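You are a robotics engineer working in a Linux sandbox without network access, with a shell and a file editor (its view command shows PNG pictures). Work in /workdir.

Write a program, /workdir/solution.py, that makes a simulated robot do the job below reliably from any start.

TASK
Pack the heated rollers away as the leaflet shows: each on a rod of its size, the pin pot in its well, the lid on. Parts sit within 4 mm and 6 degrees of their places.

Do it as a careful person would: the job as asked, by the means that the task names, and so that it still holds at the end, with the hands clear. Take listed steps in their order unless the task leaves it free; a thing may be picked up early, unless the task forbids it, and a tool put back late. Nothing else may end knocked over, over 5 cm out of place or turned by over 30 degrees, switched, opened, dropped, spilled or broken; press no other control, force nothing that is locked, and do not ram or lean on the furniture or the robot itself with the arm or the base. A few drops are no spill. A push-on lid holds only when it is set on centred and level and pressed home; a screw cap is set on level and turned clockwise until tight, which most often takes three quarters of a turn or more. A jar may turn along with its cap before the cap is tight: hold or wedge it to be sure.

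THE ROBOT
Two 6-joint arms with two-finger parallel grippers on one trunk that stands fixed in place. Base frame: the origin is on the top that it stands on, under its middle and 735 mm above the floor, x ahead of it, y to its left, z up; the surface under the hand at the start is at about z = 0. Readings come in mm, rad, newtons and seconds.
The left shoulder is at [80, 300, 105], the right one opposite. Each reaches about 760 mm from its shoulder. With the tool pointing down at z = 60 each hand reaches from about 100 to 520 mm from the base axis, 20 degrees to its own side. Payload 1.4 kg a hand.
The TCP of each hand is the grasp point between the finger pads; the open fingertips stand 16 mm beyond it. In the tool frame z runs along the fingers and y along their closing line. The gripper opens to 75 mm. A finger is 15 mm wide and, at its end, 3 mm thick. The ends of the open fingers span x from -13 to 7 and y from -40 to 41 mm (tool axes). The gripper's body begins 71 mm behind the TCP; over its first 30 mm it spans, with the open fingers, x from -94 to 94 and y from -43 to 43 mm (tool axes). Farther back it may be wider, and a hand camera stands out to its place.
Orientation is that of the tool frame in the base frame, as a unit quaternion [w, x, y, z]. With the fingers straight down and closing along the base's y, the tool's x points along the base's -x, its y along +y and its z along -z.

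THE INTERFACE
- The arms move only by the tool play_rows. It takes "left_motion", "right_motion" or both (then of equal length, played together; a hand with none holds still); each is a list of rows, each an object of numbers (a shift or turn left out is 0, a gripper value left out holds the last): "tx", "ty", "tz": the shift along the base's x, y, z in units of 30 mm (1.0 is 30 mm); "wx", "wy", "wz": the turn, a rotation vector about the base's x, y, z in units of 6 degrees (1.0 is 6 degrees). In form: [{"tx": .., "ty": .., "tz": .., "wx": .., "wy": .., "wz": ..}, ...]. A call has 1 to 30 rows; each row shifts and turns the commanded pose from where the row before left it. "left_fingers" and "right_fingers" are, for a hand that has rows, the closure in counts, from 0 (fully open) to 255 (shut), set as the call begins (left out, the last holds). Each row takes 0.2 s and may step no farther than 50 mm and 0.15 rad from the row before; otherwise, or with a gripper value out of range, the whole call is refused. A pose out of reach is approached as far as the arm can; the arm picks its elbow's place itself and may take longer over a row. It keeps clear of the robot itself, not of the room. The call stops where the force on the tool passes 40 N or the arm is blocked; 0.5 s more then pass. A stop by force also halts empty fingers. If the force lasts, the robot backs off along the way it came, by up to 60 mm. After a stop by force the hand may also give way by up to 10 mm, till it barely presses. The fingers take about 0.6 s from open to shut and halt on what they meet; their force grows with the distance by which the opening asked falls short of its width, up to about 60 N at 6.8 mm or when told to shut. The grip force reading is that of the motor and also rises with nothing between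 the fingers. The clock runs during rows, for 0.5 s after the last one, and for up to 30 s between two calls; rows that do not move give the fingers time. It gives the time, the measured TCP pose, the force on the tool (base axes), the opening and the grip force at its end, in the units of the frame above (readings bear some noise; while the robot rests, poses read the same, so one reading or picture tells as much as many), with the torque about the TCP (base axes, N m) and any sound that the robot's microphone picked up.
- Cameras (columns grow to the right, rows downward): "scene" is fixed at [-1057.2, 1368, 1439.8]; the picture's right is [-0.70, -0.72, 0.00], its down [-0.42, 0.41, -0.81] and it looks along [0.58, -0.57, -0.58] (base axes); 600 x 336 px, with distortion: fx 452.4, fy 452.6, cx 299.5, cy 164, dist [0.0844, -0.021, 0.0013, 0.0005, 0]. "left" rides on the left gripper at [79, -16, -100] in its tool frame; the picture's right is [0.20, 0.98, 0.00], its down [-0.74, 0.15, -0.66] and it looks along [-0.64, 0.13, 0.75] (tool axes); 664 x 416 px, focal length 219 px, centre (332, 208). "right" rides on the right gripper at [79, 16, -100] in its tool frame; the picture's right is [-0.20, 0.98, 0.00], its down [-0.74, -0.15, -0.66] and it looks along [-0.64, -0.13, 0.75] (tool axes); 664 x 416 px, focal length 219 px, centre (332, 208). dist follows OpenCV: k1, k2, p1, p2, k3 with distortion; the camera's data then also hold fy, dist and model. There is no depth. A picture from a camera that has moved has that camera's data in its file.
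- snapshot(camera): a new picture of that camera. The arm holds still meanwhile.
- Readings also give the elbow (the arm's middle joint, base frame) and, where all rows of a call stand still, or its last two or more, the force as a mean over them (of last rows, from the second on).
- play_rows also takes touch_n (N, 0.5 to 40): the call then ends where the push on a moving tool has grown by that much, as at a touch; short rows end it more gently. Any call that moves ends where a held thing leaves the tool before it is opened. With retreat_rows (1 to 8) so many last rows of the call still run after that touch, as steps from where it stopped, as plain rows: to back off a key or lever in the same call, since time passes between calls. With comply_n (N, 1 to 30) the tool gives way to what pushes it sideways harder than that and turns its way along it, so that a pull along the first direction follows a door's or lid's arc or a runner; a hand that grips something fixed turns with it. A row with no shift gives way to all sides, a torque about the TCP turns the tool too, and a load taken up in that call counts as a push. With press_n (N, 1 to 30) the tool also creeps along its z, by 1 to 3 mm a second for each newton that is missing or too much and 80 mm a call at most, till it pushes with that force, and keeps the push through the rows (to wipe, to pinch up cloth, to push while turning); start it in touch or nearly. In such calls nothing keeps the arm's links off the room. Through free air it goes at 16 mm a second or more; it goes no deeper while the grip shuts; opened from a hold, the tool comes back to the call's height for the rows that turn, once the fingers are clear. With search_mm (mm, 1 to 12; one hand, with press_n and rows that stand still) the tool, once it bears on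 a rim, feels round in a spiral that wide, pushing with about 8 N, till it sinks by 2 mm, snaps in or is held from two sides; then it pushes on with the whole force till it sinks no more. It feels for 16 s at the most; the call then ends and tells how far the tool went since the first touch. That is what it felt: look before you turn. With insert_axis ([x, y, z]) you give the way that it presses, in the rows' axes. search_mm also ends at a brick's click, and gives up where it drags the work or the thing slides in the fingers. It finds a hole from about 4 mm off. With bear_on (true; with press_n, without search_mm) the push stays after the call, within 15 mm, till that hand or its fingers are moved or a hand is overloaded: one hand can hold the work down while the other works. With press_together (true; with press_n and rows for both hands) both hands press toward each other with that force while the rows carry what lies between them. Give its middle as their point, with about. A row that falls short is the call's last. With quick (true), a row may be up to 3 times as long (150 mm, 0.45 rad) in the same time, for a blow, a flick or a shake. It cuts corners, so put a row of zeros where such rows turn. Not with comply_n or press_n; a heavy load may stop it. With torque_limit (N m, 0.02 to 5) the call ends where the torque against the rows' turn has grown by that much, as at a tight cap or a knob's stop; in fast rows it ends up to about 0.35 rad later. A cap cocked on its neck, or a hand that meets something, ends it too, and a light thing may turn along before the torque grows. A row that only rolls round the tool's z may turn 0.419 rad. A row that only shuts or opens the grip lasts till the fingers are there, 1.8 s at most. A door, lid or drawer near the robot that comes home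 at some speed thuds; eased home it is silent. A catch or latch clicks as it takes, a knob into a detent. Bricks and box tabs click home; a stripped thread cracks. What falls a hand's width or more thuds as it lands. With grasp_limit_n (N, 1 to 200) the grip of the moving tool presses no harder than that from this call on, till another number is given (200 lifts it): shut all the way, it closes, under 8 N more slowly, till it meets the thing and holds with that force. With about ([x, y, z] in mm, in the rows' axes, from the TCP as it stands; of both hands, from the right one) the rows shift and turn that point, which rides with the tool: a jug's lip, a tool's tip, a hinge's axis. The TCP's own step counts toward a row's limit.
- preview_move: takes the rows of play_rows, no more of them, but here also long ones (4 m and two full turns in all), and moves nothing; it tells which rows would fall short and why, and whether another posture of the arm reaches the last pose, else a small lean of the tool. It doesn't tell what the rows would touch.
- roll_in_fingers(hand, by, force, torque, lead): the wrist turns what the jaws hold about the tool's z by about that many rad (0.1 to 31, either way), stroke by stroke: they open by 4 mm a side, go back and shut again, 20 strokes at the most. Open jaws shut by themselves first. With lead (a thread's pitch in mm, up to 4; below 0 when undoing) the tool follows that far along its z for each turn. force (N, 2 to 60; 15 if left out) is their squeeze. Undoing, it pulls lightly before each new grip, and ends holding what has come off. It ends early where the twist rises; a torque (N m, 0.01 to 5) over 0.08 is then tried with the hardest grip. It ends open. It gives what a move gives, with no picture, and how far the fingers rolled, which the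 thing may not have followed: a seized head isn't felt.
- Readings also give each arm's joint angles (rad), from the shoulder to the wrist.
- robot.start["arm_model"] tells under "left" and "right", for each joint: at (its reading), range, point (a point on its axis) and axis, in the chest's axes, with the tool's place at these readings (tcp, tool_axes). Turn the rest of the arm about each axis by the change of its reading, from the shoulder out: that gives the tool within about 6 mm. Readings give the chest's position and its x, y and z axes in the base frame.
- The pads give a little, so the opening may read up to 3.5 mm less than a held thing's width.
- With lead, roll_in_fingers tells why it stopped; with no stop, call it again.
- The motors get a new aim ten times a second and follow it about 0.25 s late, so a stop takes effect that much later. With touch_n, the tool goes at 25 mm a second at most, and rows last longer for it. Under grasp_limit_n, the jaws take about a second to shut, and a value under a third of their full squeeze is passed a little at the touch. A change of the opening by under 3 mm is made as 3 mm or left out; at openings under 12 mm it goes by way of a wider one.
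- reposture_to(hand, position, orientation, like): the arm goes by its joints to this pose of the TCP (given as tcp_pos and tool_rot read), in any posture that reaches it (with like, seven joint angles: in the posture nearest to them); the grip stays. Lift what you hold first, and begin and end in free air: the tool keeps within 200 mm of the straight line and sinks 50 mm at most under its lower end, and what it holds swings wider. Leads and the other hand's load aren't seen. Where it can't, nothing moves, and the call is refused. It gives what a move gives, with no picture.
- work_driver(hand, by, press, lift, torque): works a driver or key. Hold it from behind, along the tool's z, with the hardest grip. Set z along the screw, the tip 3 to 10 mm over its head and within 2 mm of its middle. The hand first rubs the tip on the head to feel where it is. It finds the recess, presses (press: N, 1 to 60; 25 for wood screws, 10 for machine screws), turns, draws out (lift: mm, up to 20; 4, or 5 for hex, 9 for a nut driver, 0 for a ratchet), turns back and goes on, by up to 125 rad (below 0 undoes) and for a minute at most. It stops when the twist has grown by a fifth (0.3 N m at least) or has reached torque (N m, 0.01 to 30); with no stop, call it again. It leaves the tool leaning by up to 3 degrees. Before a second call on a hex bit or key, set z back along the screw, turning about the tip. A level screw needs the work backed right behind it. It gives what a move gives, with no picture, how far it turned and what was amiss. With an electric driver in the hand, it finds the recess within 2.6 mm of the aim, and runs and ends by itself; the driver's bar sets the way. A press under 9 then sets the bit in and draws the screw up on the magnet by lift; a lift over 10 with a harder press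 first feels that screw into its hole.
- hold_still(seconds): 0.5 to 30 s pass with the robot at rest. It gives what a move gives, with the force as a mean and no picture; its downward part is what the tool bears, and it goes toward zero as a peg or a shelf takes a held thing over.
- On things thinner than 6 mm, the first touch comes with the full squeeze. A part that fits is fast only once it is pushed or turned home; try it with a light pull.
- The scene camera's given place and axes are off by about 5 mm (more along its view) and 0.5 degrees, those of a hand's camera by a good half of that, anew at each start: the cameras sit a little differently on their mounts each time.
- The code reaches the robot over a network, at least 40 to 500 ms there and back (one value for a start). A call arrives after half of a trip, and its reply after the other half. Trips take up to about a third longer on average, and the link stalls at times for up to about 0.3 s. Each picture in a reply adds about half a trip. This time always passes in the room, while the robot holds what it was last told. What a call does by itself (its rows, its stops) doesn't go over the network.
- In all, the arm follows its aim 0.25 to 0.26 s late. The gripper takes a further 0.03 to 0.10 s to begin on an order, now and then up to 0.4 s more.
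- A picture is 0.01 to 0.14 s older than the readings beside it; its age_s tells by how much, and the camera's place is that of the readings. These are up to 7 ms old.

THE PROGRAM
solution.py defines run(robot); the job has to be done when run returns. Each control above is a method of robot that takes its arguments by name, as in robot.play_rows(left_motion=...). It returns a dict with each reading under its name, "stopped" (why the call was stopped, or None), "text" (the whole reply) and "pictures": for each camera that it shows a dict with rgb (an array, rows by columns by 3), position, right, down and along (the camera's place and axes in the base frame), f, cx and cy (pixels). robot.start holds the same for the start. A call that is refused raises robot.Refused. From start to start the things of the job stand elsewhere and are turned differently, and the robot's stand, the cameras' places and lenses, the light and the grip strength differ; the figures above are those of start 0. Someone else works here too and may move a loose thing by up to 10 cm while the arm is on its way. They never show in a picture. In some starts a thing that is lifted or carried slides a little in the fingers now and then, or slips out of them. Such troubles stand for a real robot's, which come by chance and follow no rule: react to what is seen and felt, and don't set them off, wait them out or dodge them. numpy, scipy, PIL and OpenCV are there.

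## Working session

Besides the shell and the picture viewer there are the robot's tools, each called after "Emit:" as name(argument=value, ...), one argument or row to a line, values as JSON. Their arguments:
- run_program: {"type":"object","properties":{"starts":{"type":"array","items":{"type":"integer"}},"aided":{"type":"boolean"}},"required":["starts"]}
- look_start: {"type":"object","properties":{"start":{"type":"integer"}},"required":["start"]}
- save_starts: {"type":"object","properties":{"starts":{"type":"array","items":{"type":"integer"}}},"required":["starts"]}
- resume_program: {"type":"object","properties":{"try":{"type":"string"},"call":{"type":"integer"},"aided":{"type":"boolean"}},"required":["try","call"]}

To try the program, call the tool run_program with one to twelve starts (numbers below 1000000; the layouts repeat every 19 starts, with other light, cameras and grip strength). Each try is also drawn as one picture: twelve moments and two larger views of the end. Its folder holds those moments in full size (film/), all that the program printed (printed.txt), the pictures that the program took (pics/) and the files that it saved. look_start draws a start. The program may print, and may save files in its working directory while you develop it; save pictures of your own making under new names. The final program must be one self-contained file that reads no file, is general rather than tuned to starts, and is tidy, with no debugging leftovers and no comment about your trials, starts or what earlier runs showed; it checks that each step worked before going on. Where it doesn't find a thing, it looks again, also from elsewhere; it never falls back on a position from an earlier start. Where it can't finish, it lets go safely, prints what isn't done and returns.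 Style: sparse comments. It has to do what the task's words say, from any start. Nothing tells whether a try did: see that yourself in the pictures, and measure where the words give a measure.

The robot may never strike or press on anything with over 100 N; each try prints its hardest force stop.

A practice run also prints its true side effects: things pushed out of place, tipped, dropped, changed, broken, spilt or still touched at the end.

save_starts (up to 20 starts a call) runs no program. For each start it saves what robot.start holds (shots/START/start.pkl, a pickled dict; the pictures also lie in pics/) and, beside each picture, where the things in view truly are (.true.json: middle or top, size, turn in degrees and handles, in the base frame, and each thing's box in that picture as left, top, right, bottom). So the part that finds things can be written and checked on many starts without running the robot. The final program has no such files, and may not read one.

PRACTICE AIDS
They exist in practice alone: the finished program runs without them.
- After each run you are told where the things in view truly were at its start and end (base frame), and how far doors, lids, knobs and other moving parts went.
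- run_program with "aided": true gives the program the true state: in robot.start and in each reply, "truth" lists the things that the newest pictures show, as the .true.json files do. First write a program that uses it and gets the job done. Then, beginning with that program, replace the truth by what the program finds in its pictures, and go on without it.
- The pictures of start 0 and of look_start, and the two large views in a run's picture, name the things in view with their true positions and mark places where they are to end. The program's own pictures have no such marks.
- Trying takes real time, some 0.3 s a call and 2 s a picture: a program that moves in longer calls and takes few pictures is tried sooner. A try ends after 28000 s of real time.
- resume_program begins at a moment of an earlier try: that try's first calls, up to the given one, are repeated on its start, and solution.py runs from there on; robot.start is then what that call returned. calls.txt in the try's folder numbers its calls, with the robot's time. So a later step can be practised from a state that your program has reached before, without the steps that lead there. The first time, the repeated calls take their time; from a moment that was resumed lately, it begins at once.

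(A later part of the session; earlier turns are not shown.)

```bash
cd /workdir && ls && wc -l kin.py vis.py things.py arm.py chart.py plan.py job.py dbg.py && cat build.sh && cat kin.py vis.py
```

```text
arm.py
ba.py
build.sh
chart.py
col.py
dbg.py
exp.py
geo_h.py
geo_l.py
geo_p.py
geo_r.py
job.py
kin.py
kinerr.py
lay.py
mot0.py
old
pics
plan.py
runs
shots
show.py
solution.py
start0
t_chart.py
t_guess.py
t_lid.py
t_plan.py
t_seek.py
things.py
tools.py
v
vis.py
  196 kin.py
  286 vis.py
  211 things.py
  134 arm.py
  238 chart.py
  253 plan.py
  304 job.py
   55 dbg.py
 1677 total
#!/bin/bash
cd /workdir
{ cat kin.py; for f in vis things arm chart plan job; do sed '1,/^#--/d' $f.py | sed '1i\\'; done; [ "$1" = dev ] && cat dbg.py; } > solution.py
python -c "import ast;ast.parse(open('/workdir/solution.py').read())"; wc -l solution.py
import math
from collections import namedtuple

import cv2
import numpy as np
from scipy.spatial.transform import Rotation

UP = np.array([0.0, 0.0, 1.0])


def unit(v):
    return v / (np.linalg.norm(v) + 1e-12)


def cross(a, b):
    return np.array([a[1] * b[2] - a[2] * b[1], a[2] * b[0] - a[0] * b[2], a[0] * b[1] - a[1] * b[0]])


def rot(v):
    return cv2.Rodrigues(np.asarray(v, float))[0]


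def rotvec(R):
    return Rotation.from_matrix(R).as_rotvec()


def wrap(a):
    return (a + math.pi) % (2 * math.pi) - math.pi


def pose(R=None, p=None):
    T = np.eye(4)
    if R is not None:
        T[:3, :3] = R
    if p is not None:
        T[:3, 3] = p
    return T


def inv(T):
    return pose(T[:3, :3].T, -T[:3, :3].T @ T[:3, 3])


def apply(T, P):
    return np.asarray(P, float) @ T[:3, :3].T + T[:3, 3]


def shifted(T, d):
    return pose(T[:3, :3], T[:3, 3] + np.asarray(d, float))


def blend(A, B, s):
    turn = rotvec(B[:3, :3] @ A[:3, :3].T)
    return pose(rot(turn * s) @ A[:3, :3], A[:3, 3] + s * (B[:3, 3] - A[:3, 3]))


def gap(A, B):
    return np.linalg.norm(A[:3, 3] - B[:3, 3]), np.linalg.norm(rotvec(A[:3, :3] @ B[:3, :3].T))


def tool_pose(p, heading, lean):
    """Fingers down, leaning by `lean` toward `heading`; the camera is on the far side from it."""
    return pose(rot([0, 0, heading]) @ rot([0, -lean, 0]) @ np.diag([-1.0, 1.0, -1.0]), p)


def grid(*axes):
    return np.stack(np.meshgrid(*axes), -1).reshape(-1, len(axes)).astype(float)


def frame(hx, hy, heights, n=7):
    """Points along the sides of level rectangles."""
    t = (np.arange(n) + 0.5) / n * 2 - 1
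    return np.vstack([grid(t * hx, [-hy, hy], heights), grid([-hx, hx], t * hy, heights)])


def rings(radius, heights, n=8):
    a, z = grid(np.arange(n) * 2 * math.pi / n, heights).T
    return np.stack([radius * np.cos(a), radius * np.sin(a), z], 1)


Solid = namedtuple('Solid', 'T half round')


def box(middle, half, R=None):
    return Solid(pose(R, middle), np.array(half, float), False)


def drum(middle, radius, half):
    return Solid(pose(None, middle), np.array([radius, radius, half], float), True)


def placed(T, solids):
    return [solid._replace(T=T @ solid.T) for solid in solids]


def hidden(eye, P, solids):
    """Which of the points P lie behind one of the solids, seen from the eye."""
    out = np.zeros(len(P), bool)
    end = 1 - 0.8 / np.linalg.norm(P - eye, axis=1)
    for T, half, is_round in solids:
        o, d = (eye - T[:3, 3]) @ T[:3, :3], (P - eye) @ T[:3, :3] + 1e-9
        near, far = (-np.sign(d) * half - o) / d, (np.sign(d) * half - o) / d
        near, far = np.maximum(near.max(1), 0), np.minimum(far.min(1), end)
        if is_round:
            a, b = (d[:, :2] ** 2).sum(1), d[:, :2] @ o[:2]
            root = np.sqrt(np.maximum(b * b - a * (o[:2] @ o[:2] - half[0] ** 2), 0))
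            near, far = np.maximum(near, (-b - root) / a), np.minimum(far, (-b + root) / a)
        out |= near < far
    return out


class Room:
    """Solids above the table top, to keep clear of."""

    def __init__(self, solids):
        back = np.array([inv(solid.T) for solid in solids])
        self.turn, self.shift = back[:, :3, :3].transpose(0, 2, 1), back[:, None, :3, 3]
        self.half = np.array([solid.half for solid in solids])[:, None]
        self.round = np.array([solid.round for solid in solids])

    def distance(self, P):
        local = np.abs(P @ self.turn + self.shift)
        local[self.round, :, 0] = np.hypot(local[self.round, :, 0], local[self.round, :, 1])
        local[self.round, :, 1] = 0
        d = local - self.half
        return (np.sqrt((np.maximum(d, 0) ** 2).sum(-1)) + np.minimum(d.max(-1), 0)).min(0)


class Chain:
    """Kinematics of one arm: base yaw, three pitch joints, wrist yaw and roll."""
    LIVE = [0, 1, 3, 4, 5, 6]

    def __init__(self, model, chest):
        self.at = np.array(model['at'])[self.LIVE]
        self.range = np.array(model['range'])[self.LIVE]
        self.point = apply(chest, np.array(model['point'])[self.LIVE])
        self.axis = np.array([unit(chest[:3, :3] @ a) for a in np.array(model['axis'])[self.LIVE]])
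        u, _, vt = np.linalg.svd(np.array(model['tool_axes']).T)
        self.home = chest @ pose(u @ vt, model['tcp'])
        P, A = self.point, self.axis
        self.base = P[0]
        self.heading = math.atan2(-A[1][0], A[1][1])
        out = np.array([math.cos(self.heading), math.sin(self.heading), 0.0])
        wrist = P[5] + A[5] * ((P[4] - P[5]) @ A[5])
        self.wrist = apply(inv(self.home), wrist)
        flat = [complex((p - self.base) @ out, p[2]) for p in (P[1], P[2], P[3], wrist)]
        self.shoulder = flat[0]
        self.links = np.diff(flat)
        self.yaw_axis = complex(A[4] @ out, A[4][2])

    def frames(self, q):
        T, out = np.eye(4), []
        for p, a, d in zip(self.point, self.axis, q - self.at):
            R = rot(a * d)
            T = T @ pose(R, p - R @ p)
            out.append(T)
        return out

    def forward(self, q):
        return self.frames(q)[-1] @ self.home

    def solve(self, T):
        """Joint angles (elbow up) for a tool pose, or None."""
        w = apply(T, self.wrist)
        heading = math.atan2(w[1] - self.base[1], w[0] - self.base[0])
        R = rot([0, 0, self.heading - heading]) @ T[:3, :3] @ self.home[:3, :3].T
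        pitch_axis, yaw_axis, roll_axis = self.axis[3:]
        z = R @ roll_axis
        a = unit(cross(pitch_axis, z)) * np.sign(cross(pitch_axis, roll_axis) @ yaw_axis)
        pitch = math.atan2(cross(yaw_axis, a) @ pitch_axis, yaw_axis @ a)
        R = rot(-pitch * pitch_axis) @ R
        z = R @ roll_axis
        yaw = math.atan2(cross(roll_axis, z) @ yaw_axis, roll_axis @ z)
        y = rot(-yaw * yaw_axis) @ R @ yaw_axis
        roll = math.atan2(cross(yaw_axis, y) @ roll_axis, yaw_axis @ y)
        d = complex(math.hypot(*(w - self.base)[:2]), w[2]) - self.shoulder - self.links[2] * np.exp(-1j * pitch)
        l1, l2 = abs(self.links[0]), abs(self.links[1])
        c = (l1 * l1 + abs(d) ** 2 - l2 * l2) / (2 * l1 * abs(d))
        if abs(c) >= 1:
            return None
        upper = l1 * d / abs(d) * np.exp(1j * math.acos(c))
        s1 = -np.angle(upper / self.links[0])
        s2 = -np.angle((d - upper) / self.links[1])
        turn = wrap(heading - self.heading) * self.axis[0][2]
        return self.at + np.array([turn, s1, s2 - s1, pitch - s2, yaw, roll])

    def slack(self, q):
        """Least distance (rad) of a posture from the joints' ends and from a stretched elbow."""
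        if q is None:
            return -1.0
        bend = q[2] - self.at[2] - np.angle(self.links[1] / self.links[0])
        return min((q - self.range[:, 0]).min(), (self.range[:, 1] - q).min(), (bend - 0.2) * 0.6)


def quat_pose(q, p):
    return pose(Rotation.from_quat([q[1], q[2], q[3], q[0]]).as_matrix(), p)
from kin import *
from collections import namedtuple
#--

# ---------------------------------------------------------------- pictures

# Corners of a finger in the tool frame; y counts outward from its pad.
FINGER = np.array([[7, 0, 11], [7, 3, 11], [-6, 0, 9], [-6, 3, 9], [7, 7, -17], [7, 22, -52],
                   [7, 24, -72], [7, 0, -72], [-42, 0, -44], [-60, 0, -72], [-60, 24, -72]], float)
PALM = np.array([[x, y, z] for x in (8, -94) for y in (-48, 48) for z in (-61, -100)], float)

class View:
    """A hand camera's picture with the pose that the camera is believed to have."""

    def __init__(self, picture, tool, mount, width):
        self.f, self.centre = picture['f'], np.array([picture['cx'], picture['cy']]) - 0.5
        self.maps = {}
        self.place(tool, mount)
        rgb = np.asarray(picture['rgb'], np.float32)
        hand = np.zeros(rgb.shape[:2], np.uint8)
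        for hull in [PALM] + [(FINGER + [0, width / 2, 0]) * [1, s, 1] for s in (1, -1)]:
            corners = self.pixels(apply(tool, hull))
            cv2.fillConvexPoly(hand, cv2.convexHull(np.round(corners).astype(np.int32)), 1)
        self.blind = cv2.dilate(hand, cv2.getStructuringElement(cv2.MORPH_ELLIPSE, (9, 9))) > 0
        # The grey gripper gives the colour cast, the rest of the picture the exposure.
        grey = cv2.blur(rgb, (5, 5))[cv2.erode(hand, np.ones((9, 9))) > 0]
        grey = grey[grey[:, 1] <= np.percentile(grey[:, 1], 70)].mean(0)
        gain = grey[1] / grey * [1, 1, 1.05] * 0.74 / np.percentile(rgb[..., 1][~self.blind], 90)
        self.rgb = (rgb * gain.astype(np.float32)).clip(0, 1)
        self.smooth = cv2.GaussianBlur(cv2.cvtColor(self.rgb, cv2.COLOR_RGB2Lab), (0, 0), 0.7)
        self.hues = np.dstack([self.smooth[..., 0], self.smooth[..., 1:] * 70 / (self.smooth[..., :1] + 16)])

    def place(self, tool, mount):
        self.tool, self.T = tool, tool @ mount
        self.eye, self.back = self.T[:3, 3], inv(self.T)

    def pixels(self, P):
        c = apply(self.back, P)
        return c[..., :2] / np.maximum(c[..., 2:], 1.0) * self.f + self.centre

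    def rays(self, uv):
        uv = (np.asarray(uv, float) - self.centre) / self.f
        return np.concatenate([uv, np.ones_like(uv[..., :1])], -1) @ self.T[:3, :3].T

    def on_plane(self, uv, z):
        d = self.rays(uv)
        return self.eye + d * ((z - self.eye[2]) / np.minimum(d[..., 2:], -1e-3))

    def shows(self, uv, border=3):
        h, w = self.blind.shape
        u, v = np.moveaxis(np.round(uv).astype(int), -1, 0)
        inside = (u >= border) & (u < w - border) & (v >= border) & (v < h - border)
        return inside & ~self.blind[v.clip(0, h - 1), u.clip(0, w - 1)]

    def covered(self, solid):
        """The pixels that a solid covers."""
        around = rings(1, [-1, 1], 12) if solid.round else grid([-1, 1], [-1, 1], [-1, 1])
        P = apply(solid.T, around * (solid.half + 1))
        mask = np.zeros(self.blind.shape, np.uint8)
        if apply(self.back, P)[:, 2].max() > 20:
            cv2.fillConvexPoly(mask, cv2.convexHull(self.pixels(P).clip(-3e4, 3e4).astype(np.int32)), 1)
        return mask > 0

    def sample(self, uv):
        uv = uv.astype(np.float32)
        return cv2.remap(self.smooth, uv[..., 0], uv[..., 1], cv2.INTER_LINEAR, borderMode=cv2.BORDER_REPLICATE)

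    def edge_map(self, key, sector):
        """How near each (half-size) pixel is to an edge of this colouring that faces this way."""
        if (key, sector) not in self.maps:
            if 'slope' not in self.maps:
                small = cv2.resize(self.smooth, None, fx=0.5, fy=0.5, interpolation=cv2.INTER_AREA)
                self.maps['slope'] = [cv2.Sobel(small, -1, *d, scale=-1 / 12) for d in ((1, 0), (0, 1))]
            gx, gy = self.maps['slope']
            c, s = math.cos(sector * math.pi / 6), math.sin(sector * math.pi / 6)
            across = response(gx * c + gy * s, np.array(key, np.float32))
            along = np.linalg.norm(gy * c - gx * s, axis=-1)
            m = saturate(across - along).astype(np.float32)
            m[self.blind[::2, ::2]] = 0
            self.maps[key, sector] = cv2.GaussianBlur(cv2.dilate(m, np.ones((3, 3))), (0, 0), 1.2)
        return self.maps[key, sector]


def response(fall, key):
    """Strength of an edge: the fall of L, a, b across it, weighed by key; key[3] weighs any change."""
    return (fall * key[..., :3]).sum(-1) + key[..., 3] * np.sqrt((fall * fall).sum(-1))


def saturate(strength):
    strength = np.maximum(strength, 0) ** 2
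    return strength / (strength + 4.0)


BRIGHT, DARK, ANY = (1, 0, 0, 0), (-1, 0, 0, 0), (0, 0, 0, 1)


class Outline:
    """Points on a thing's edges: place, tangent, outward side, colouring inside, weight."""

    def __init__(self):
        self.rows = []

    def add(self, P, tangent, side, key, weight):
        rest = [np.broadcast_to(np.asarray(v, float), (len(P), np.size(v) if np.ndim(v) < 2 else 3))
                for v in (tangent, side, key, weight)]
        self.rows.append(np.hstack([P] + rest))

    def line(self, a, b, side, key, step=4.0, weight=1.0):
        a, b = np.asarray(a, float), np.asarray(b, float)
        n = max(2, int(np.linalg.norm(b - a) / step))
        self.add(a + np.outer((np.arange(n) + 0.5) / n, b - a), unit(b - a), side, key, weight)

    def circle(self, middle, radius, key, eye=None, part=0, sign=1, side=None, n=24, weight=1.0):
        """A level circle; part 1 keeps the arc that faces the eye, -1 the other one."""
        a = np.arange(n) * (2 * math.pi / n)
        out = np.stack([np.cos(a), np.sin(a), 0 * a], 1)
        if part:
            to_eye = (eye - middle) * [1, 1, 0]
            out = out[part * (out @ to_eye - radius) > 0.1 * np.linalg.norm(to_eye)]
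        self.add(middle + radius * out, out[:, [1, 0, 2]] * [-1, 1, 0], sign * out if side is None else side, key, weight)

    def flanks(self, x, y, low, high, radius, key, eye, step=3.0, weight=1.0):
        """The two contour lines of an upright cylinder."""
        far = math.hypot(eye[0] - x, eye[1] - y)
        if far > radius * 1.2:
            for s in (1, -1):
                a = math.atan2(eye[1] - y, eye[0] - x) + s * math.acos(radius / far)
                out = np.array([math.cos(a), math.sin(a), 0])
                self.line(radius * out + [x, y, low], radius * out + [x, y, high], out, key, step, weight)

    def box(self, half, low, high, key, eye, step=4.0, inset=3.0, weight=1.0):
        """The contour of an upright box."""
        sides = np.array([[1, 0, 0], [0, 1, 0], [-1, 0, 0], [0, -1, 0]], float)
        faces = [eye @ n > half[k % 2] for k, n in enumerate(sides)]
        for k, n in enumerate(sides):
            m, middle = sides[(k + 1) % 4], n * half[k % 2]
            reach, z = m * (half[1 - k % 2] - inset), UP * (low if faces[k] else high)
            self.line(middle - reach + z, middle + reach + z, -UP if faces[k] else n, key, step, weight)
            if faces[k] != faces[(k + 1) % 4] and high - low > 3 * inset:
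                corner = middle + m * half[1 - k % 2]
                self.line(corner + UP * (low + inset), corner + UP * (high - inset), n + m, key, step, weight)

    def table(self, eye, own=()):
        rows = np.vstack(self.rows)
        return rows[~hidden(eye, rows[:, :3], own)]


def twisted(T, x, about):
    """T turned by x[3:] about a point and shifted by x[:3]."""
    R = rot(x[3:])
    return pose(R, about - R @ about + x[:3]) @ T


def twist_between(A, B, about):
    D = B @ inv(A)
    return np.concatenate([apply(D, about) - about, rotvec(D[:3, :3])])


def carry(frm, to):
    """Turns a twist about one point into the same twist about another."""
    M = np.eye(6)
    x, y, z = to - frm
    M[:3, 3:] = [[0, z, -y], [-z, 0, x], [y, -x, 0]]
    return M


def spread(shift, turn, about=None, middle=None):
    """Covariance of a twist about `middle`, from spreads (mm, degrees) of one about `about`."""
    C = np.diag(np.concatenate([np.broadcast_to(shift, 3), np.radians(np.broadcast_to(turn, 3))]) ** 2)
    M = np.eye(6) if about is None else carry(about, middle)
    return M @ C @ M.T


class Traced:
    """An outline laid over a picture."""

    def __init__(self, view, shape, T, screens):
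        rows = shape(apply(inv(T), view.eye))
        P = apply(T, rows[:, :3])
        uv = view.pixels(P)
        along = view.pixels(P + rows[:, 3:6] @ T[:3, :3].T * 0.1) - uv
        side = view.pixels(P + rows[:, 6:9] @ T[:3, :3].T * 0.1) - uv
        normal = along[:, ::-1] * [1, -1] / (np.linalg.norm(along, axis=1, keepdims=True) + 1e-9)
        normal *= np.where((normal * side).sum(1) < 0, -1, 1)[:, None]
        keep = view.shows(uv) & (apply(view.back, P)[:, 2] > 25) & ~hidden(view.eye, P, screens)
        self.share = keep.mean() if len(keep) else 0.0
        self.view, self.local, self.P, self.uv, self.normal = view, rows[keep, :3], P[keep], uv[keep], normal[keep]
        self.key, self.weight = rows[keep, 9:13], rows[keep, 13]

    def seek(self, reach):
        """The three strongest edges along each point's normal: their offsets and strengths."""
        steps = np.arange(-reach - 2, reach + 3)
        line = self.view.sample(self.uv[:, None] + steps[:, None] * self.normal[:, None])
        r = response((line[:, :-2] - line[:, 2:]) / 2, self.key[:, None])
        before, at, after = r[:, :-2], r[:, 1:-1], r[:, 2:]
        peak = np.where((at > before) & (at >= after), at, 0)
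        offset = steps[2:-2] + (0.5 * (before - after) / np.minimum(before - 2 * at + after, -1e-6)).clip(-1, 1)
        best = np.argsort(-peak, axis=1)[:, :3]
        peak = np.take_along_axis(peak, best, 1)
        self.offset = np.take_along_axis(offset, best, 1)
        self.strength = saturate(peak) * np.sqrt(np.maximum(peak, 0) / np.maximum(peak[:, :1], 1e-6))

    def slopes(self, about):
        """How far each point moves along its normal (pixels) per unit of a twist."""
        view = self.view
        c = apply(view.back, self.P)
        g = np.hstack([self.normal, -(self.normal * c[:, :2]).sum(1, keepdims=True) / c[:, 2:]])
        g = (g * view.f / c[:, 2:]) @ view.T[:3, :3].T
        return np.hstack([g, np.cross(self.P - about, g)])

    def match(self):
        return (self.strength * np.exp(-0.5 * (self.offset / 1.2) ** 2)).max(1)


Fit = namedtuple('Fit', 'T cov info score mass traced')
NO_FIT = Fit(None, None, None, 0.0, 0.0, None)


def refine(view, shape, T, prior, cov, screens=(), blur=3.0):
    """Pull a pose onto the picture's edges; cov is the spread about `prior` (twist about its origin)."""
    about, stiff = prior[:3, 3], np.linalg.inv(cov)
    for sigma in [s for s in (5.0, 3.0, 2.0, 1.3) if s <= blur] + [0.9, 0.7]:
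        traced = Traced(view, shape, T, screens)
        if len(traced.P) < 12:
            return NO_FIT
        traced.seek(int(2.5 * sigma + 1))
        J, away, x = traced.slopes(about), twist_between(prior, T, about), np.zeros(6)
        for _ in range(5):
            p = traced.strength * np.exp(-0.5 * ((traced.offset - (J @ x)[:, None]) / sigma) ** 2)
            total = p.sum(1) + 1e-9
            w = traced.weight * total / (total + 0.15) / (4.0 * sigma * sigma)
            info = (J.T * w) @ J
            x = np.linalg.solve(info + stiff, J.T @ (w * (p * traced.offset).sum(1) / total) - stiff @ away)
        T = twisted(T, x, about)
    traced = Traced(view, shape, T, screens)
    if len(traced.P) < 12:
        return NO_FIT
    traced.seek(3)
    mass = traced.match() @ traced.weight
    M = carry(T[:3, 3], about)
    return Fit(T, np.linalg.inv(M.T @ (info + stiff) @ M), M.T @ info @ M, mass / traced.weight.sum(), mass, traced)


def hunt(view, shape, prior, cov, screens=(), tries=2500, modes=4):
    """Search the spread about a pose for the best match of an outline, then refine it."""
    traced = Traced(view, shape, prior, screens)
    if len(traced.P) < 12:
        return NO_FIT
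    rng = np.random.default_rng(0)
    some = rng.permutation(len(traced.P))[:160]
    about, root = prior[:3, 3], np.linalg.cholesky(cov)
    sectors = np.round(np.arctan2(*traced.normal[some, ::-1].T) * 6 / math.pi).astype(int) % 12
    kinds = [(tuple(key), sector) for key, sector in zip(traced.key[some], sectors)]
    layers = sorted(set(kinds))
    maps = np.stack([view.edge_map(*kind) for kind in layers])
    layer = np.array([layers.index(kind) for kind in kinds])
    weight = traced.weight[some] / traced.weight[some].sum()

    def rate(z):
        x = z @ root.T
        P = (traced.P[some] - about) @ Rotation.from_rotvec(x[:, 3:]).as_matrix().transpose(0, 2, 1)
        uv = view.pixels(P + about + x[:, None, :3])
        u, v = ((uv + 0.5) / 2).astype(int).transpose(2, 0, 1)
        inside = (u >= 0) & (u < maps.shape[2]) & (v >= 0) & (v < maps.shape[1])
        value = maps[layer, v.clip(0, maps.shape[1] - 1), u.clip(0, maps.shape[2] - 1)] * inside
        return value @ weight - 0.004 * (z * z).sum(1), uv

    z = rng.standard_normal((tries, 6)) * 1.15
    z[0] = 0
    for scale in (0.35, 0.15):
        best = z[np.argsort(-rate(z)[0])[:40]]
        z = np.vstack([best, np.repeat(best, 25, 0) + scale * rng.standard_normal((1000, 6))])
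    value, uv = rate(z)
    picked = []
    for i in np.argsort(-value)[:500]:
        if len(picked) < modes and all(np.abs(uv[i] - uv[j]).mean() > 2.5 for j in picked):
            picked.append(i)
    fits = [refine(view, shape, twisted(prior, root @ z[i], about), prior, cov, screens) for i in picked]
    return max(fits, key=lambda fit: merit(fit, prior, cov))


def merit(fit, prior, cov):
    if fit.T is None:
        return -np.inf
    x = twist_between(prior, fit.T, prior[:3, 3])
    return fit.score * fit.mass ** 0.25 * math.exp(-0.004 * x @ np.linalg.solve(cov, x))
```

```bash
cd /workdir && cat things.py arm.py
```

```text
from vis import *
#--

# ---------------------------------------------------------------- the things


class Thing:
    """A rigid thing. T is its pose, None while its place is unknown.

    Its `colour` shows at the points `inside` and not at those `around`; `rests` are the ways it
    can rest on the table; `solids` are kept clear of, and `screens` hide what lies behind them.
    """
    T, seat, rests, screens, plain = None, None, [np.eye(4)], [], False
    sight, sure, least, turns = 650, 0.45, 30, 1

    def tint(self, view):
        """How well each pixel matches the thing's colour, from 0 to 1."""
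        d = (view.hues - np.float32(self.colour[0])) / np.float32(self.colour[1])
        return np.exp(-0.5 * (d * d).sum(-1)) * ~view.blind


class Heater(Thing):
    name, turns = 'heater', 2
    colour = (30, 3, -8), (11, 4.5, 7.5)
    PLATE, LEDGE, ROD_TOP, WELL_TOP, WELL = 42.0, 36.5, 96.0, 55.7, (81.0, 0.0)
    RODS = {'large': (-82.0, 7.85), 'medium': (-25.0, 6.35), 'small': (27.0, 4.85)}
    inside, around = frame(107, 56, [PLATE]), frame(123, 72, [PLATE])

    def __init__(self):
        self.rods = [(x, y, r) for x, r in self.RODS.values() for y in (31.0, -31.0)]
        self.posts = [drum([x, y, 69], r - 0.3, 25) for x, y, r in self.rods]
        self.screens = self.posts + [box([0, 0, 18], [124, 73, 18])]
        self.solids = [drum([x, y, 69], r, 27) for x, y, r in self.rods]
        self.solids += [box([0, 0, 21], [125, 74, 21]), drum([*self.WELL, 49], 25, 7)]

    def outline(self, eye):
        o = Outline()
        o.box((115, 64), self.LEDGE, self.PLATE, DARK, eye)
        for x, y, r in self.rods:
            o.flanks(x, y, 70, 92, r, ANY, eye)
            o.circle(np.array([x, y, 94.7]), r + 0.2, ANY, n=16)
        well = np.array([*self.WELL, self.WELL_TOP])
        o.circle(well, 24.85, BRIGHT, n=48)
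        o.circle(well, 20.3, BRIGHT, sign=-1, n=48)
        return o.table(eye, self.posts)


class Tray(Thing):
    name, turns, plain, sure = 'tray', 2, True, 0.55
    colour = (64, 0.3, -3), (18, 2, 4.5)
    FLOOR, HALF = 4.0, (120, 125)
    inside, around = frame(109, 114, [10]), frame(131, 136, [10])
    solids = [box([0, 0, 2], [120, 125, 2])] + [box([117 * s, 0, 8], [3, 125, 8]) for s in (1, -1)]
    solids += [box([0, 122 * s, 8], [120, 3, 8]) for s in (1, -1)]

    def outline(self, eye):
        o = Outline()
        o.box(self.HALF, 14.5, 14.5, (0.4, 0, -1, 0), eye, step=6, inset=12)
        return o.table(eye)


class Leaflet(Thing):
    name, sight, plain, sure = 'leaflet', 1000, True, 0.68
    SHEET = pose(rot([math.radians(60), 0, 0]), [0, -22.5, 128])
    inside, around = apply(SHEET, frame(185, 125, [0])), apply(SHEET, frame(240, 178, [0]))
    screens = placed(SHEET, [box([0, 0, -4], [206, 144, 2])])
    solids = placed(SHEET, [box([0, 0, -20], [212, 150, 22])]) + [box([0, 0, 4], [212, 100, 4])]

    def tint(self, view):
        """How densely each part of the picture is printed."""
        light = view.smooth[..., 0]
        ink = cv2.morphologyEx(light, cv2.MORPH_BLACKHAT, np.ones((9, 9))) > 10
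        return (cv2.GaussianBlur(np.float32(ink & ~view.blind), (0, 0), 6) * 6).clip(0, 1) * ~view.blind

    def outline(self, eye):
        o = Outline()
        for s in (1, -1):
            for a, b, side, key in (([210, -148], [210, 148], [1, 0], BRIGHT),
                                    ([-205, 148.5], [205, 148.5], [0, 1], BRIGHT if s > 0 else (0.6, 0, -0.8, 0))):
                a, b, side = (s * np.array([*v, 0.0]) for v in (a, b, side))
                o.line(apply(self.SHEET, a), apply(self.SHEET, b), self.SHEET[:3, :3] @ side, key, 8)
        return o.table(eye)


class Lid(Thing):
    name, sure, girth = 'lid', 0.4, 14.5
    colour = (59, 8, -1), (18, 2.8, 6)
    HALF, TOP, HANDLE = (119, 68), 85.0, (35, 7.25, 106.0)
    inside, around = frame(113, 62, [4, 80]), frame(131, 80, [-6, 92])
    screens = [box([0, 0, 95.5], [35, 7.25, 10.5])]
    solids = screens + [box([0, 0, TOP / 2], [*HALF, TOP / 2])]
    skin = np.vstack([frame(*HALF, [0, 40, TOP], 15), grid([-119, 119], [-68, 68], [0, TOP])])

    def outline(self, eye):
        o = Outline()
        o.box(self.HALF, 0, self.TOP, (-0.2, 1.2, -0.8, 0), eye)
        o.box(self.HANDLE[:2], self.TOP + 1, self.HANDLE[2], (0.7, -1, 0, 0), eye, step=2, inset=2.5)
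        return o.table(eye)


class Part(Thing):
    """A round part, with its origin in its middle and z along its axis."""
    sight, least = 560, 18

    def __init__(self, radius, half):
        self.radius, self.half, self.girth = radius, half, 2 * radius
        self.rests = [pose(None, UP * half), pose(rot([math.pi / 2, 0, 0]), UP * radius)]
        self.solids, self.skin = [drum([0, 0, 0], radius, half)], rings(radius, [-half, 0, half], 12)
        self.screens = [drum([0, 0, 0], radius + 0.5, half + 0.5)]
        self.around = np.vstack([rings(radius + 7, [-18, 0, 18]), rings(radius * 0.7, [-half - 9, half + 9])])


class Roller(Part):
    SIZES = {'large': (19.0, (0, 0.95, -0.15), ((42, 31, -3), (30, 8, 9))),
             'medium': (16.0, (0, 0.6, -0.8), ((34, 24, -32), (30, 8, 9))),
             'small': (13.0, (0, -0.95, -0.2), ((40, -20, -8), (30, 7, 10)))}

    def __init__(self, size):
        radius, self.key, self.colour = self.SIZES[size]
        super().__init__(radius, 31.0)
        self.name, self.bore = size + ' roller', Heater.RODS[size][1] + 0.6
        self.inside = rings(radius - 3, [-22, -8, 8, 22])
        self.own = [drum([0, 0, 0], radius - 1.7, 28)] + [drum([0, 0, z], radius - 0.6, 1) for z in (-29.5, 29.5)]

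    def outline(self, eye):
        o, bores, R = Outline(), Outline(), self.radius
        o.flanks(0, 0, -25, 25, R - 1.3, self.key + (0,), eye, 2.5)
        for axis in (UP, -UP):
            above = eye @ axis
            o.circle(axis * 27.7, R if above > 28 else R - 1.3, (-0.5,) + self.key[1:] + (0,), eye, 1, side=axis, n=40)
            if above > 36:
                o.circle(axis * 31, R - 0.3, ANY, eye, -1, n=40)
                bores.circle(axis * 29, self.bore, DARK, eye, -1)
                steep = above - 31 > math.hypot(*eye[:2])
                bores.circle(axis * (29 if steep else 31), self.bore + (0 if steep else 2), DARK, eye, 1)
            elif above > -50:
                o.circle(axis * 31, R - 0.3, ANY, eye, 1, side=axis, n=40)
        return np.vstack([o.table(eye, self.own)] + bores.rows)


class Pot(Part):
    name, sure = 'pin pot', 0.4
    colour = (57, 8, -2), (22, 2.7, 6)
    inside = rings(17, [-22, -11, 0, 11])

    def __init__(self):
        super().__init__(20.5, 27.0)

    def outline(self, eye):
        o, pink = Outline(), (0, 1.8, -0.4, 0)
        o.flanks(0, 0, -23, 15, 20.2, pink, eye, 2.5)
        o.flanks(0, 0, 19, 26, 20.5, ANY, eye, 2.5)
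        o.circle(UP * 18.7, 20.5, pink, eye, 1, side=UP, n=40)
        if eye[2] < -30:
            o.circle(UP * -27, 19.8, pink, eye, -1, n=40)
        else:
            o.circle(UP * -27, 19.8, pink, eye, 1, side=-UP, n=40)
        if eye[2] > 30:
            o.circle(UP * 27, 20.15, ANY, eye, -1, n=40)
        else:
            o.circle(UP * 27, 20.15, ANY, eye, 1, side=UP, n=40)
        return o.table(eye)


def contrast(view, thing, poses, tint):
    """For each pose, how much better the thing's colour shows inside its outline than around it."""
    means = []
    for points in (thing.inside, thing.around):
        P = points @ poses[:, :3, :3].transpose(0, 2, 1) + poses[:, None, :3, 3]
        uv = view.pixels(P)
        u, v = np.moveaxis(np.round(uv).astype(int), -1, 0)
        value = tint[v.clip(0, tint.shape[0] - 1), u.clip(0, tint.shape[1] - 1)]
        seen = view.shows(uv) & np.isfinite(value)
        means.append(((np.where(seen, value, 0)).sum(1) / (seen.sum(1) + 1e-9), seen.mean(1)))
    (inside, share), (around, _) = means
    return (inside - around) * np.sqrt(share)


def guesses(view, thing, tint, floor, count=3):
    """The resting poses that best explain where the thing's colour shows in a picture."""
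    rng = np.random.default_rng(0)
    size = np.ptp(thing.inside, axis=0).max()
    uv = np.argwhere(tint > 0.55)[:, ::-1]
    found = []
    for rest in thing.rests:
        xy = view.on_plane(uv, apply(rest, thing.inside)[:, 2].mean())[:, :2]
        xy = xy[(np.linalg.norm(xy - view.eye[:2], axis=1) < thing.sight) & (xy[:, 0] > 40)]
        if len(xy) < 25:
            continue

        def poses(x):
            T = np.tile(np.eye(4), (len(x), 1, 1))
            T[:, :3, :3] = Rotation.from_rotvec(np.outer(x[:, 2], UP)).as_matrix()
            T[:, :2, 3], T[:, 2, 3] = x[:, :2], floor(x[:, :2])
            return T @ rest

        n = 6000 if size > 100 else 1500
        x = np.column_stack([rng.choice(xy, n) + rng.normal(0, size / 6, (n, 2)), rng.uniform(-math.pi, math.pi, n)])
        for scale in (1.0, 0.4):
            best = x[np.argsort(-contrast(view, thing, poses(x), tint))[:n // 30]]
            x = np.repeat(best, 12, 0)
            x = np.vstack([best, x + rng.standard_normal(x.shape) * scale * [size / 16, size / 16, 0.15]])
        T = poses(x)
        value, picked = contrast(view, thing, T, tint), []
        for i in np.argsort(-value):
            if value[i] < 0.15 or len(picked) == count:
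                break
            if all(np.linalg.norm(x[i, :2] - x[j, :2]) > size / 2 for j in picked):
                picked.append(i)
        found += [(value[i], T[i]) for i in picked]
    return sorted(found, key=lambda guess: -guess[0])
from things import *
#--

# ---------------------------------------------------------------- the arms


class Setback(Exception):
    """A step did not work out; the job goes on from how things now stand."""


def camera_pose(picture):
    u, _, vt = np.linalg.svd(np.array([picture['right'], picture['down'], picture['along']]).T)
    return pose(u @ vt, picture['position'])


class Arm:
    """One arm. Poses and joint angles given to it and taken from it are true ones, not readings."""
    LAG = np.array([3.0, 3.5, 3.5, 10.0, 11.0, 11.0]) / 1000
    OFFSET = np.radians([1.2, 1.2, 1.5, 2.5, 2.5, 2.5])
    PLAY = np.radians([0.2, 0.2, 0.25, 0.35, 0.35, 0.35])
    MOUNT = np.full(3, 1.5)

    def __init__(self, robot, side):
        start = robot.start
        self.robot, self.side, self.sign = robot, side, 1 if side == 'left' else -1
        self.chain = Chain(start['arm_model'][side], pose(np.array(start['chest axes']).T, start['chest position']))
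        # The joints' lasting offsets, their passing play, and the camera's shift on its mount.
        self.error = np.zeros(15)
        self.read(start)
        self.bracket = inv(self.chain.forward(self.q)) @ camera_pose(start['pictures'][side])
        self.aim, self.sag, self.trend = self.chain.forward(self.q), np.zeros(6), np.zeros(6)
        self.load, self.held, self.last_look = None, None, self.q

    def read(self, reply):
        self.reply, self.width = reply, reply[self.side + '_width']
        self.q = self.chain.solve(quat_pose(reply[self.side + '_tool_rot'], reply[self.side + '_tcp_pos']))
        if self.q is None:
            self.q = np.array(reply[self.side + '_joint angles'])[Chain.LIVE]

    @property
    def bias(self):
        return self.error[:6] + self.error[6:12]

    @property
    def joints(self):
        return self.q + self.bias

    @property
    def tool(self):
        return self.chain.forward(self.joints)

    @property
    def mount(self):
        return shifted(self.bracket, self.error[12:])

    @property
    def grasp(self):
        """The tool's pose in the frame of what it holds."""
        return inv(self.mount @ self.held)

    def solve(self, T, slack=0.03):
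        q = self.chain.solve(T)
        return q if q is not None and self.chain.slack(q - self.bias) >= slack else None

    def slopes(self, about):
        """The camera's twist about a point per unit of each error."""
        frames, J = self.chain.frames(self.joints), np.zeros((6, 15))
        for k, (T, point, axis) in enumerate(zip(frames, self.chain.point, self.chain.axis)):
            axis = T[:3, :3] @ axis
            J[:, k] = J[:, k + 6] = np.concatenate([cross(axis, about - apply(T, point)), axis])
        J[:3, 12:] = (frames[-1] @ self.chain.home)[:3, :3]
        return J

    def view(self, picture=None):
        picture = picture or self.robot.snapshot(camera=self.side)['pictures'][self.side]
        q = self.chain.solve(camera_pose(picture) @ inv(self.bracket))
        self.q = self.q if q is None else q
        return View(picture, self.tool, self.mount, self.width)

    def play(self, aims, **options):
        """Play a list of commanded poses; True unless it was cut short."""
        for k in range(0, len(aims), 30):
            rows = []
            for T in aims[k:k + 30]:
                shift = (T[:3, 3] - self.aim[:3, 3]) / 30
                turn = np.degrees(rotvec(T[:3, :3] @ self.aim[:3, :3].T)) / 6
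                rows.append(dict(zip(('tx', 'ty', 'tz', 'wx', 'wy', 'wz'), map(float, [*shift, *turn]))))
                self.aim = T
            self.read(self.robot.play_rows(**{self.side + '_motion': rows}, **options))
            if self.reply['stopped'] or 'out of reach' in self.reply['text']:
                self.aim, self.trend = self.chain.forward(self.q), np.zeros(6)
                return False
        return True

    def follow(self, path, step=32.0, free=True, **options):
        """Go through a list of postures, aiming ahead of each joint by what its friction holds back."""
        aims, q = [], self.q
        for goal in path:
            goal = goal - self.bias
            fine = [self.chain.forward(q + (goal - q) * s) for s in np.linspace(0, 1, 7)]
            shift, turn = np.max([gap(a, b) for a, b in zip(fine, fine[1:])], axis=0) * 6
            n = math.ceil(max(shift / step, turn / 0.095, 1))
            self.trend = np.where(np.abs(goal - q) > 0.0015, np.sign(goal - q), self.trend)
            lead = self.sag + self.LAG * self.trend
            aims += [self.chain.forward(q + (goal - q) * (k + 1) / n + lead) for k in range(n)]
            q = goal
        while gap(aims[0], self.aim)[0] > 45 or gap(aims[0], self.aim)[1] > 0.14:
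            aims.insert(0, blend(self.aim, aims[0], 0.5))
        done = self.play(aims + aims[-1:], **options)
        if done and free:
            self.sag = (self.sag + 0.6 * (q - self.q).clip(-0.01, 0.01)).clip(-0.04, 0.04)
        return done

    def line(self, T, **options):
        """Go straight to a pose."""
        here = self.tool
        n = math.ceil(max(gap(here, T)[0] / 20, 1))
        path = [self.solve(blend(here, T, (k + 1) / n), -0.02) for k in range(n)]
        if any(q is None for q in path):
            raise Setback(f'the {self.side} arm does not reach that far')
        return self.follow(path, **options)

    def reach(self, T, within=1.2, **options):
        """Go straight to a pose in free air, and take up what is left of the way."""
        for _ in range(3):
            if not self.line(T, **options):
                return False
            if gap(self.tool, T)[0] < within:
                break
        return True

    def grip(self, width, force=200):
        counts = int(round(255 * (1 - min(width, 75) / 75)))
        self.play([self.aim] * (8 if width == 0 else 3), grasp_limit_n=force, **{self.side + '_fingers': counts})
```

```bash
cd /workdir && cat chart.py
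```

```text
from arm import *
#--

# ---------------------------------------------------------------- keeping track


def level(T):
    """The pose that has the same place and heading as T, standing level on the table."""
    return pose(rot(UP * math.atan2(T[1, 0] - T[0, 1], T[0, 0] + T[1, 1])), T[:3, 3] * [1, 1, 0])


def steered(T, axis, about=None):
    """T turned the least way that brings its z axis along `axis`."""
    z = T[:3, 2]
    turn = unit(cross(z, axis)) * math.atan2(np.linalg.norm(cross(z, axis)), z @ axis)
    return twisted(T, np.concatenate([np.zeros(3), turn]), T[:3, 3] if about is None else about)


def top_end(T):
    """The end of a round part's axis that points up."""
    return T[:3, 2] * (1 if T[2, 2] >= 0 else -1)


class Chart:
    """Where the things are and how far the arms are from their readings, in one Kalman filter."""

    def __init__(self, arms):
        self.arms = arms
        self.heater, self.tray, self.leaflet, self.lid = Heater(), Tray(), Leaflet(), Lid()
        self.parts = [Roller(size) for size in Roller.SIZES for _ in range(2)] + [Pot()]
        self.things = [self.heater] + self.parts + [self.lid, self.tray, self.leaflet]
        self.slot, self.lost, self.fits = {}, set(self.things), {}
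        for k, arm in enumerate(arms):
            self.slot[arm] = np.arange(15) + 15 * k
        for k, thing in enumerate(self.things):
            self.slot[thing] = np.arange(6) + 15 * len(arms) + 6 * k
        own = np.concatenate([Arm.OFFSET, Arm.PLAY, Arm.MOUNT]) ** 2
        self.P = np.diag(np.concatenate([own] * len(arms) + [np.ones(6 * len(self.things))]))

    def known(self):
        return [thing for thing in self.things if thing.T is not None]

    def loose(self):
        held = [arm.load for arm in self.arms]
        return [thing for thing in self.things if thing.seat is None and thing not in held]

    def floor(self, xy):
        """Height of what a part would rest on."""
        z = np.zeros(np.shape(xy)[:-1])
        for thing, half, top in ((self.tray, Tray.HALF, Tray.FLOOR), (self.heater, (115, 64), Heater.PLATE)):
            if thing.T is not None:
                local = (xy - thing.T[:2, 3]) @ thing.T[:2, :2]
                z = np.where((np.abs(local) < half).all(-1), top, z)
        return z

    def resting(self, thing, T):
        """The nearest pose in which a thing rests properly."""
        if not isinstance(thing, Part):
            return level(T)
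        z = T[:3, 2]
        standing = abs(z[2]) > 0.7
        T = steered(T, UP * np.sign(z[2]) if standing else unit(z * [1, 1, 0]))
        T[2, 3] = self.floor(T[:2, 3]) + (thing.half if standing else thing.radius)
        return T

    def put(self, thing, T, shift, turn, rise=0.5, tilt=0.4):
        """Start a thing's estimate afresh, with these spreads."""
        slot = self.slot[thing]
        thing.T = T
        self.P[slot, :] = self.P[:, slot] = 0
        self.P[np.ix_(slot, slot)] = spread([shift, shift, rise], [tilt, tilt, turn])
        self.lost.discard(thing)
        self.follow_suit()

    def follow_suit(self):
        for arm in self.arms:
            if arm.load:
                arm.load.T = arm.tool @ arm.mount @ arm.held
        for thing in self.things:
            if thing.seat is not None:
                thing.T = self.heater.T @ thing.seat

    def doubt(self, arm, thing, noise):
        """How the filter's state bears on where a thing shows in an arm's picture, and the spread of that."""
        H = np.zeros((6, len(self.P)))
        H[:, self.slot[arm]], H[:, self.slot[thing]] = -arm.slopes(thing.T[:3, 3]), np.eye(6)
        return H, H @ self.P @ H.T + spread(0.3 * noise, 0.15 * noise)

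    def screens(self, but):
        return [s for thing in self.known() if thing is not but and thing not in self.lost
                for s in placed(thing.T, thing.screens)]

    def absorb(self, arm, view, thing, start, noise):
        """Fit a thing from a good first guess and update the filter with it, if it fits as expected."""
        H, C = self.doubt(arm, thing, noise)
        fit = refine(view, thing.outline, start, thing.T, C, self.screens(thing), blur=1.3)
        if fit.score < thing.sure or fit.mass < thing.least:
            return False
        x = twist_between(thing.T, fit.T, thing.T[:3, 3])
        if x @ np.linalg.solve(C, x) > 40:
            return False
        K = self.P @ H.T @ np.linalg.inv(C)
        self.P -= K @ (C - np.linalg.inv(np.linalg.inv(C) + fit.info)) @ K.T
        self.P = (self.P + self.P.T) / 2
        change = K @ x
        for other in self.arms:
            other.error += change[self.slot[other]]
        for other in self.known():
            other.T = twisted(other.T, change[self.slot[other]], other.T[:3, 3])
        self.follow_suit()
        view.place(arm.tool, arm.mount)
        self.fits[thing] = fit
        self.lost.discard(thing)
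        return True

    def adopt(self, arm, view, thing, fit, noise):
        """Take a thing to be where a fit found it."""
        before = thing.T, self.P.copy(), set(self.lost)
        self.put(thing, self.resting(thing, fit.T), 40, 30, 3 if self.tray.T is None else 0.5)
        if self.absorb(arm, view, thing, fit.T, noise) and self.fits[thing].score > 0.88 * fit.score:
            return True
        if isinstance(thing, Part) and fit.score > 0.6 and -4 < fit.T[2, 3] - thing.T[2, 3] < 30:
            self.put(thing, fit.T, 40, 30, 15, 25)
            return self.absorb(arm, view, thing, fit.T, noise)
        thing.T, self.P, self.lost = before
        self.fits.pop(thing, None)
        self.follow_suit()
        return False

    def tint(self, view, thing):
        """Where a thing's colour shows; the other known things are left out."""
        tint = thing.tint(view)
        for other in self.known():
            if other is not thing and other not in self.lost:
                behind = other is self.tray and thing is not self.leaflet or other is self.heater and isinstance(thing, Part)
                if not behind and (other is not self.lid or thing is not self.heater):
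                    for solid in placed(other.T, other.screens if other is self.leaflet else other.solids):
                        tint[view.covered(solid)] = np.nan
        return tint

    def trued(self, arm):
        """Whether the tilt of the arm's camera is known well."""
        J = arm.slopes(np.zeros(3))[3:5]
        return np.trace(J @ self.P[np.ix_(self.slot[arm], self.slot[arm])] @ J.T) < math.radians(1.5) ** 2

    def possible(self, thing, T):
        """A thing is on the table in front of the robot, and not where another one is."""
        if T[0, 3] < 20 or thing.plain and T[2, 2] < 0.995:
            return False
        others = [o for o in self.known() if o is not thing and o not in self.lost and o is not self.tray]
        if thing is self.tray:
            on_it = [p for p in others if isinstance(p, Part) and np.abs(apply(inv(T), p.T[:3, 3])[:2]).max() < 115]
            return len(on_it) > 1 if thing.T is None else gap(T, thing.T)[0] < 150
        if thing is self.leaflet and unit(T[:3, 3]) @ T[:3, 1] < 0.7:
            return False
        solids = [s for o in others for s in placed(o.T, o.solids)]
        return not solids or Room(solids).distance(apply(T, thing.inside)).min() > -7

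    def seek(self, arm, view, thing, noise):
        """Search a whole picture for a thing."""
        tint, screens, best = self.tint(view, thing), self.screens(thing), NO_FIT
        if thing.plain and not self.trued(arm):
            return False
        floor = self.floor if isinstance(thing, Part) else lambda xy: 0.0
        for _, T in guesses(view, thing, tint, floor)[:4]:
            ray = T[:3, 3] - view.eye
            cov = spread(0.04 * np.ptp(thing.around, axis=0).max(), [3, 3, 5 if thing.turns > 1 else 8])
            cov[:3, :3] += np.outer(ray, ray) * 0.06 ** 2
            for k in range(thing.turns):
                prior = T @ pose(rot(UP * math.pi * k / (1 + (thing is self.tray))))
                fit = hunt(view, thing.outline, prior, cov, screens, tries=1500, modes=3)
                if (fit.score > max(best.score, thing.sure + 0.1) and fit.traced.share > 0.45
                        and contrast(view, thing, fit.T[None], tint)[0] > 0.15 and self.possible(thing, fit.T)):
                    best = fit
        return best.T is not None and self.adopt(arm, view, thing, best, noise)

    def track(self, arm, view, thing, noise, wanted):
        """Find a known thing where it was, or near there, or anywhere in the picture."""
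        screens = self.screens(thing)
        share = Traced(view, thing.outline, thing.T, screens).share
        if not wanted and (share < 0.45 or np.linalg.norm(thing.T[:3, 3] - view.eye) > thing.sight):
            return
        slot = np.ix_(self.slot[thing], self.slot[thing])
        self.P[slot] += spread([0.7, 0.7, 0], [0, 0, 0.3]) * (1 if wanted else 0.1)
        _, C = self.doubt(arm, thing, noise)
        fit = hunt(view, thing.outline, thing.T, C, screens, tries=500, modes=2)
        if fit.score < thing.sure + 0.15:
            wide = hunt(view, thing.outline, thing.T, C + spread([9, 9, 0], [0, 0, 5]), screens)
            if wide.score > fit.score + 0.1 and wide.mass > thing.least and self.adopt(arm, view, thing, wide, noise):
                return
        if fit.T is not None and self.absorb(arm, view, thing, fit.T, noise):
            return
        if (wanted or share > 0.7) and not self.seek(arm, view, thing, noise):
            if wanted or contrast(view, thing, thing.T[None], self.tint(view, thing))[0] < 0.06:
                self.lost.add(thing)

    def feel(self, arm, view):
        """Measure how the held thing sits in the fingers."""
        thing = arm.load
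        prior = view.T @ arm.held
        cov = spread(3, 6, view.tool[:3, 3], prior[:3, 3])
        fit = hunt(view, thing.outline, prior, cov, tries=1000, modes=3)
        if fit.score < thing.sure + 0.15:
            cov = spread(7, 25, view.tool[:3, 3], prior[:3, 3])
            fit = max(fit, hunt(view, thing.outline, prior, cov, tries=6000), key=lambda f: f.score)
        if fit.score >= thing.sure:
            arm.held, self.fits[thing] = view.back @ fit.T, fit
            self.follow_suit()

    def seated(self, thing):
        """Whether the last picture shows a thing on its seat."""
        fit = hunt(self.view, thing.outline, thing.T, spread([2, 2, 7], [3, 3, 2]), self.screens(thing))
        self.fits[thing] = fit
        if fit.score < thing.sure:
            return False
        return gap(fit.T, thing.T)[0] < 4.5 and fit.T[2, 2] > math.cos(0.1)

    def look(self, arm, *wanted, picture=None):
        """Take a picture and bring everything in it up to date; True if it shows all that is wanted."""
        view = arm.view(picture)
        keep = math.exp(-np.abs(arm.q - arm.last_look).max() / 0.5) * 0.97
        arm.last_look, play = arm.q, self.slot[arm][6:12]
        self.P[play, :] *= keep
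        self.P[:, play] *= keep
        self.P[play, play] += (1 - keep * keep) * Arm.PLAY ** 2
        arm.error[6:12] *= keep
        view.place(arm.tool, arm.mount)
        self.view, self.fits = view, {}
        self.follow_suit()
        if arm.load:
            self.feel(arm, view)
        for thing in sorted(self.loose(), key=lambda thing: thing in wanted):
            noise = 1 if thing in wanted else 10 if thing.plain else 4
            if thing in self.lost:
                self.seek(arm, view, thing, noise)
            else:
                self.track(arm, view, thing, noise, thing in wanted)
        return all(thing in self.fits for thing in wanted)
```

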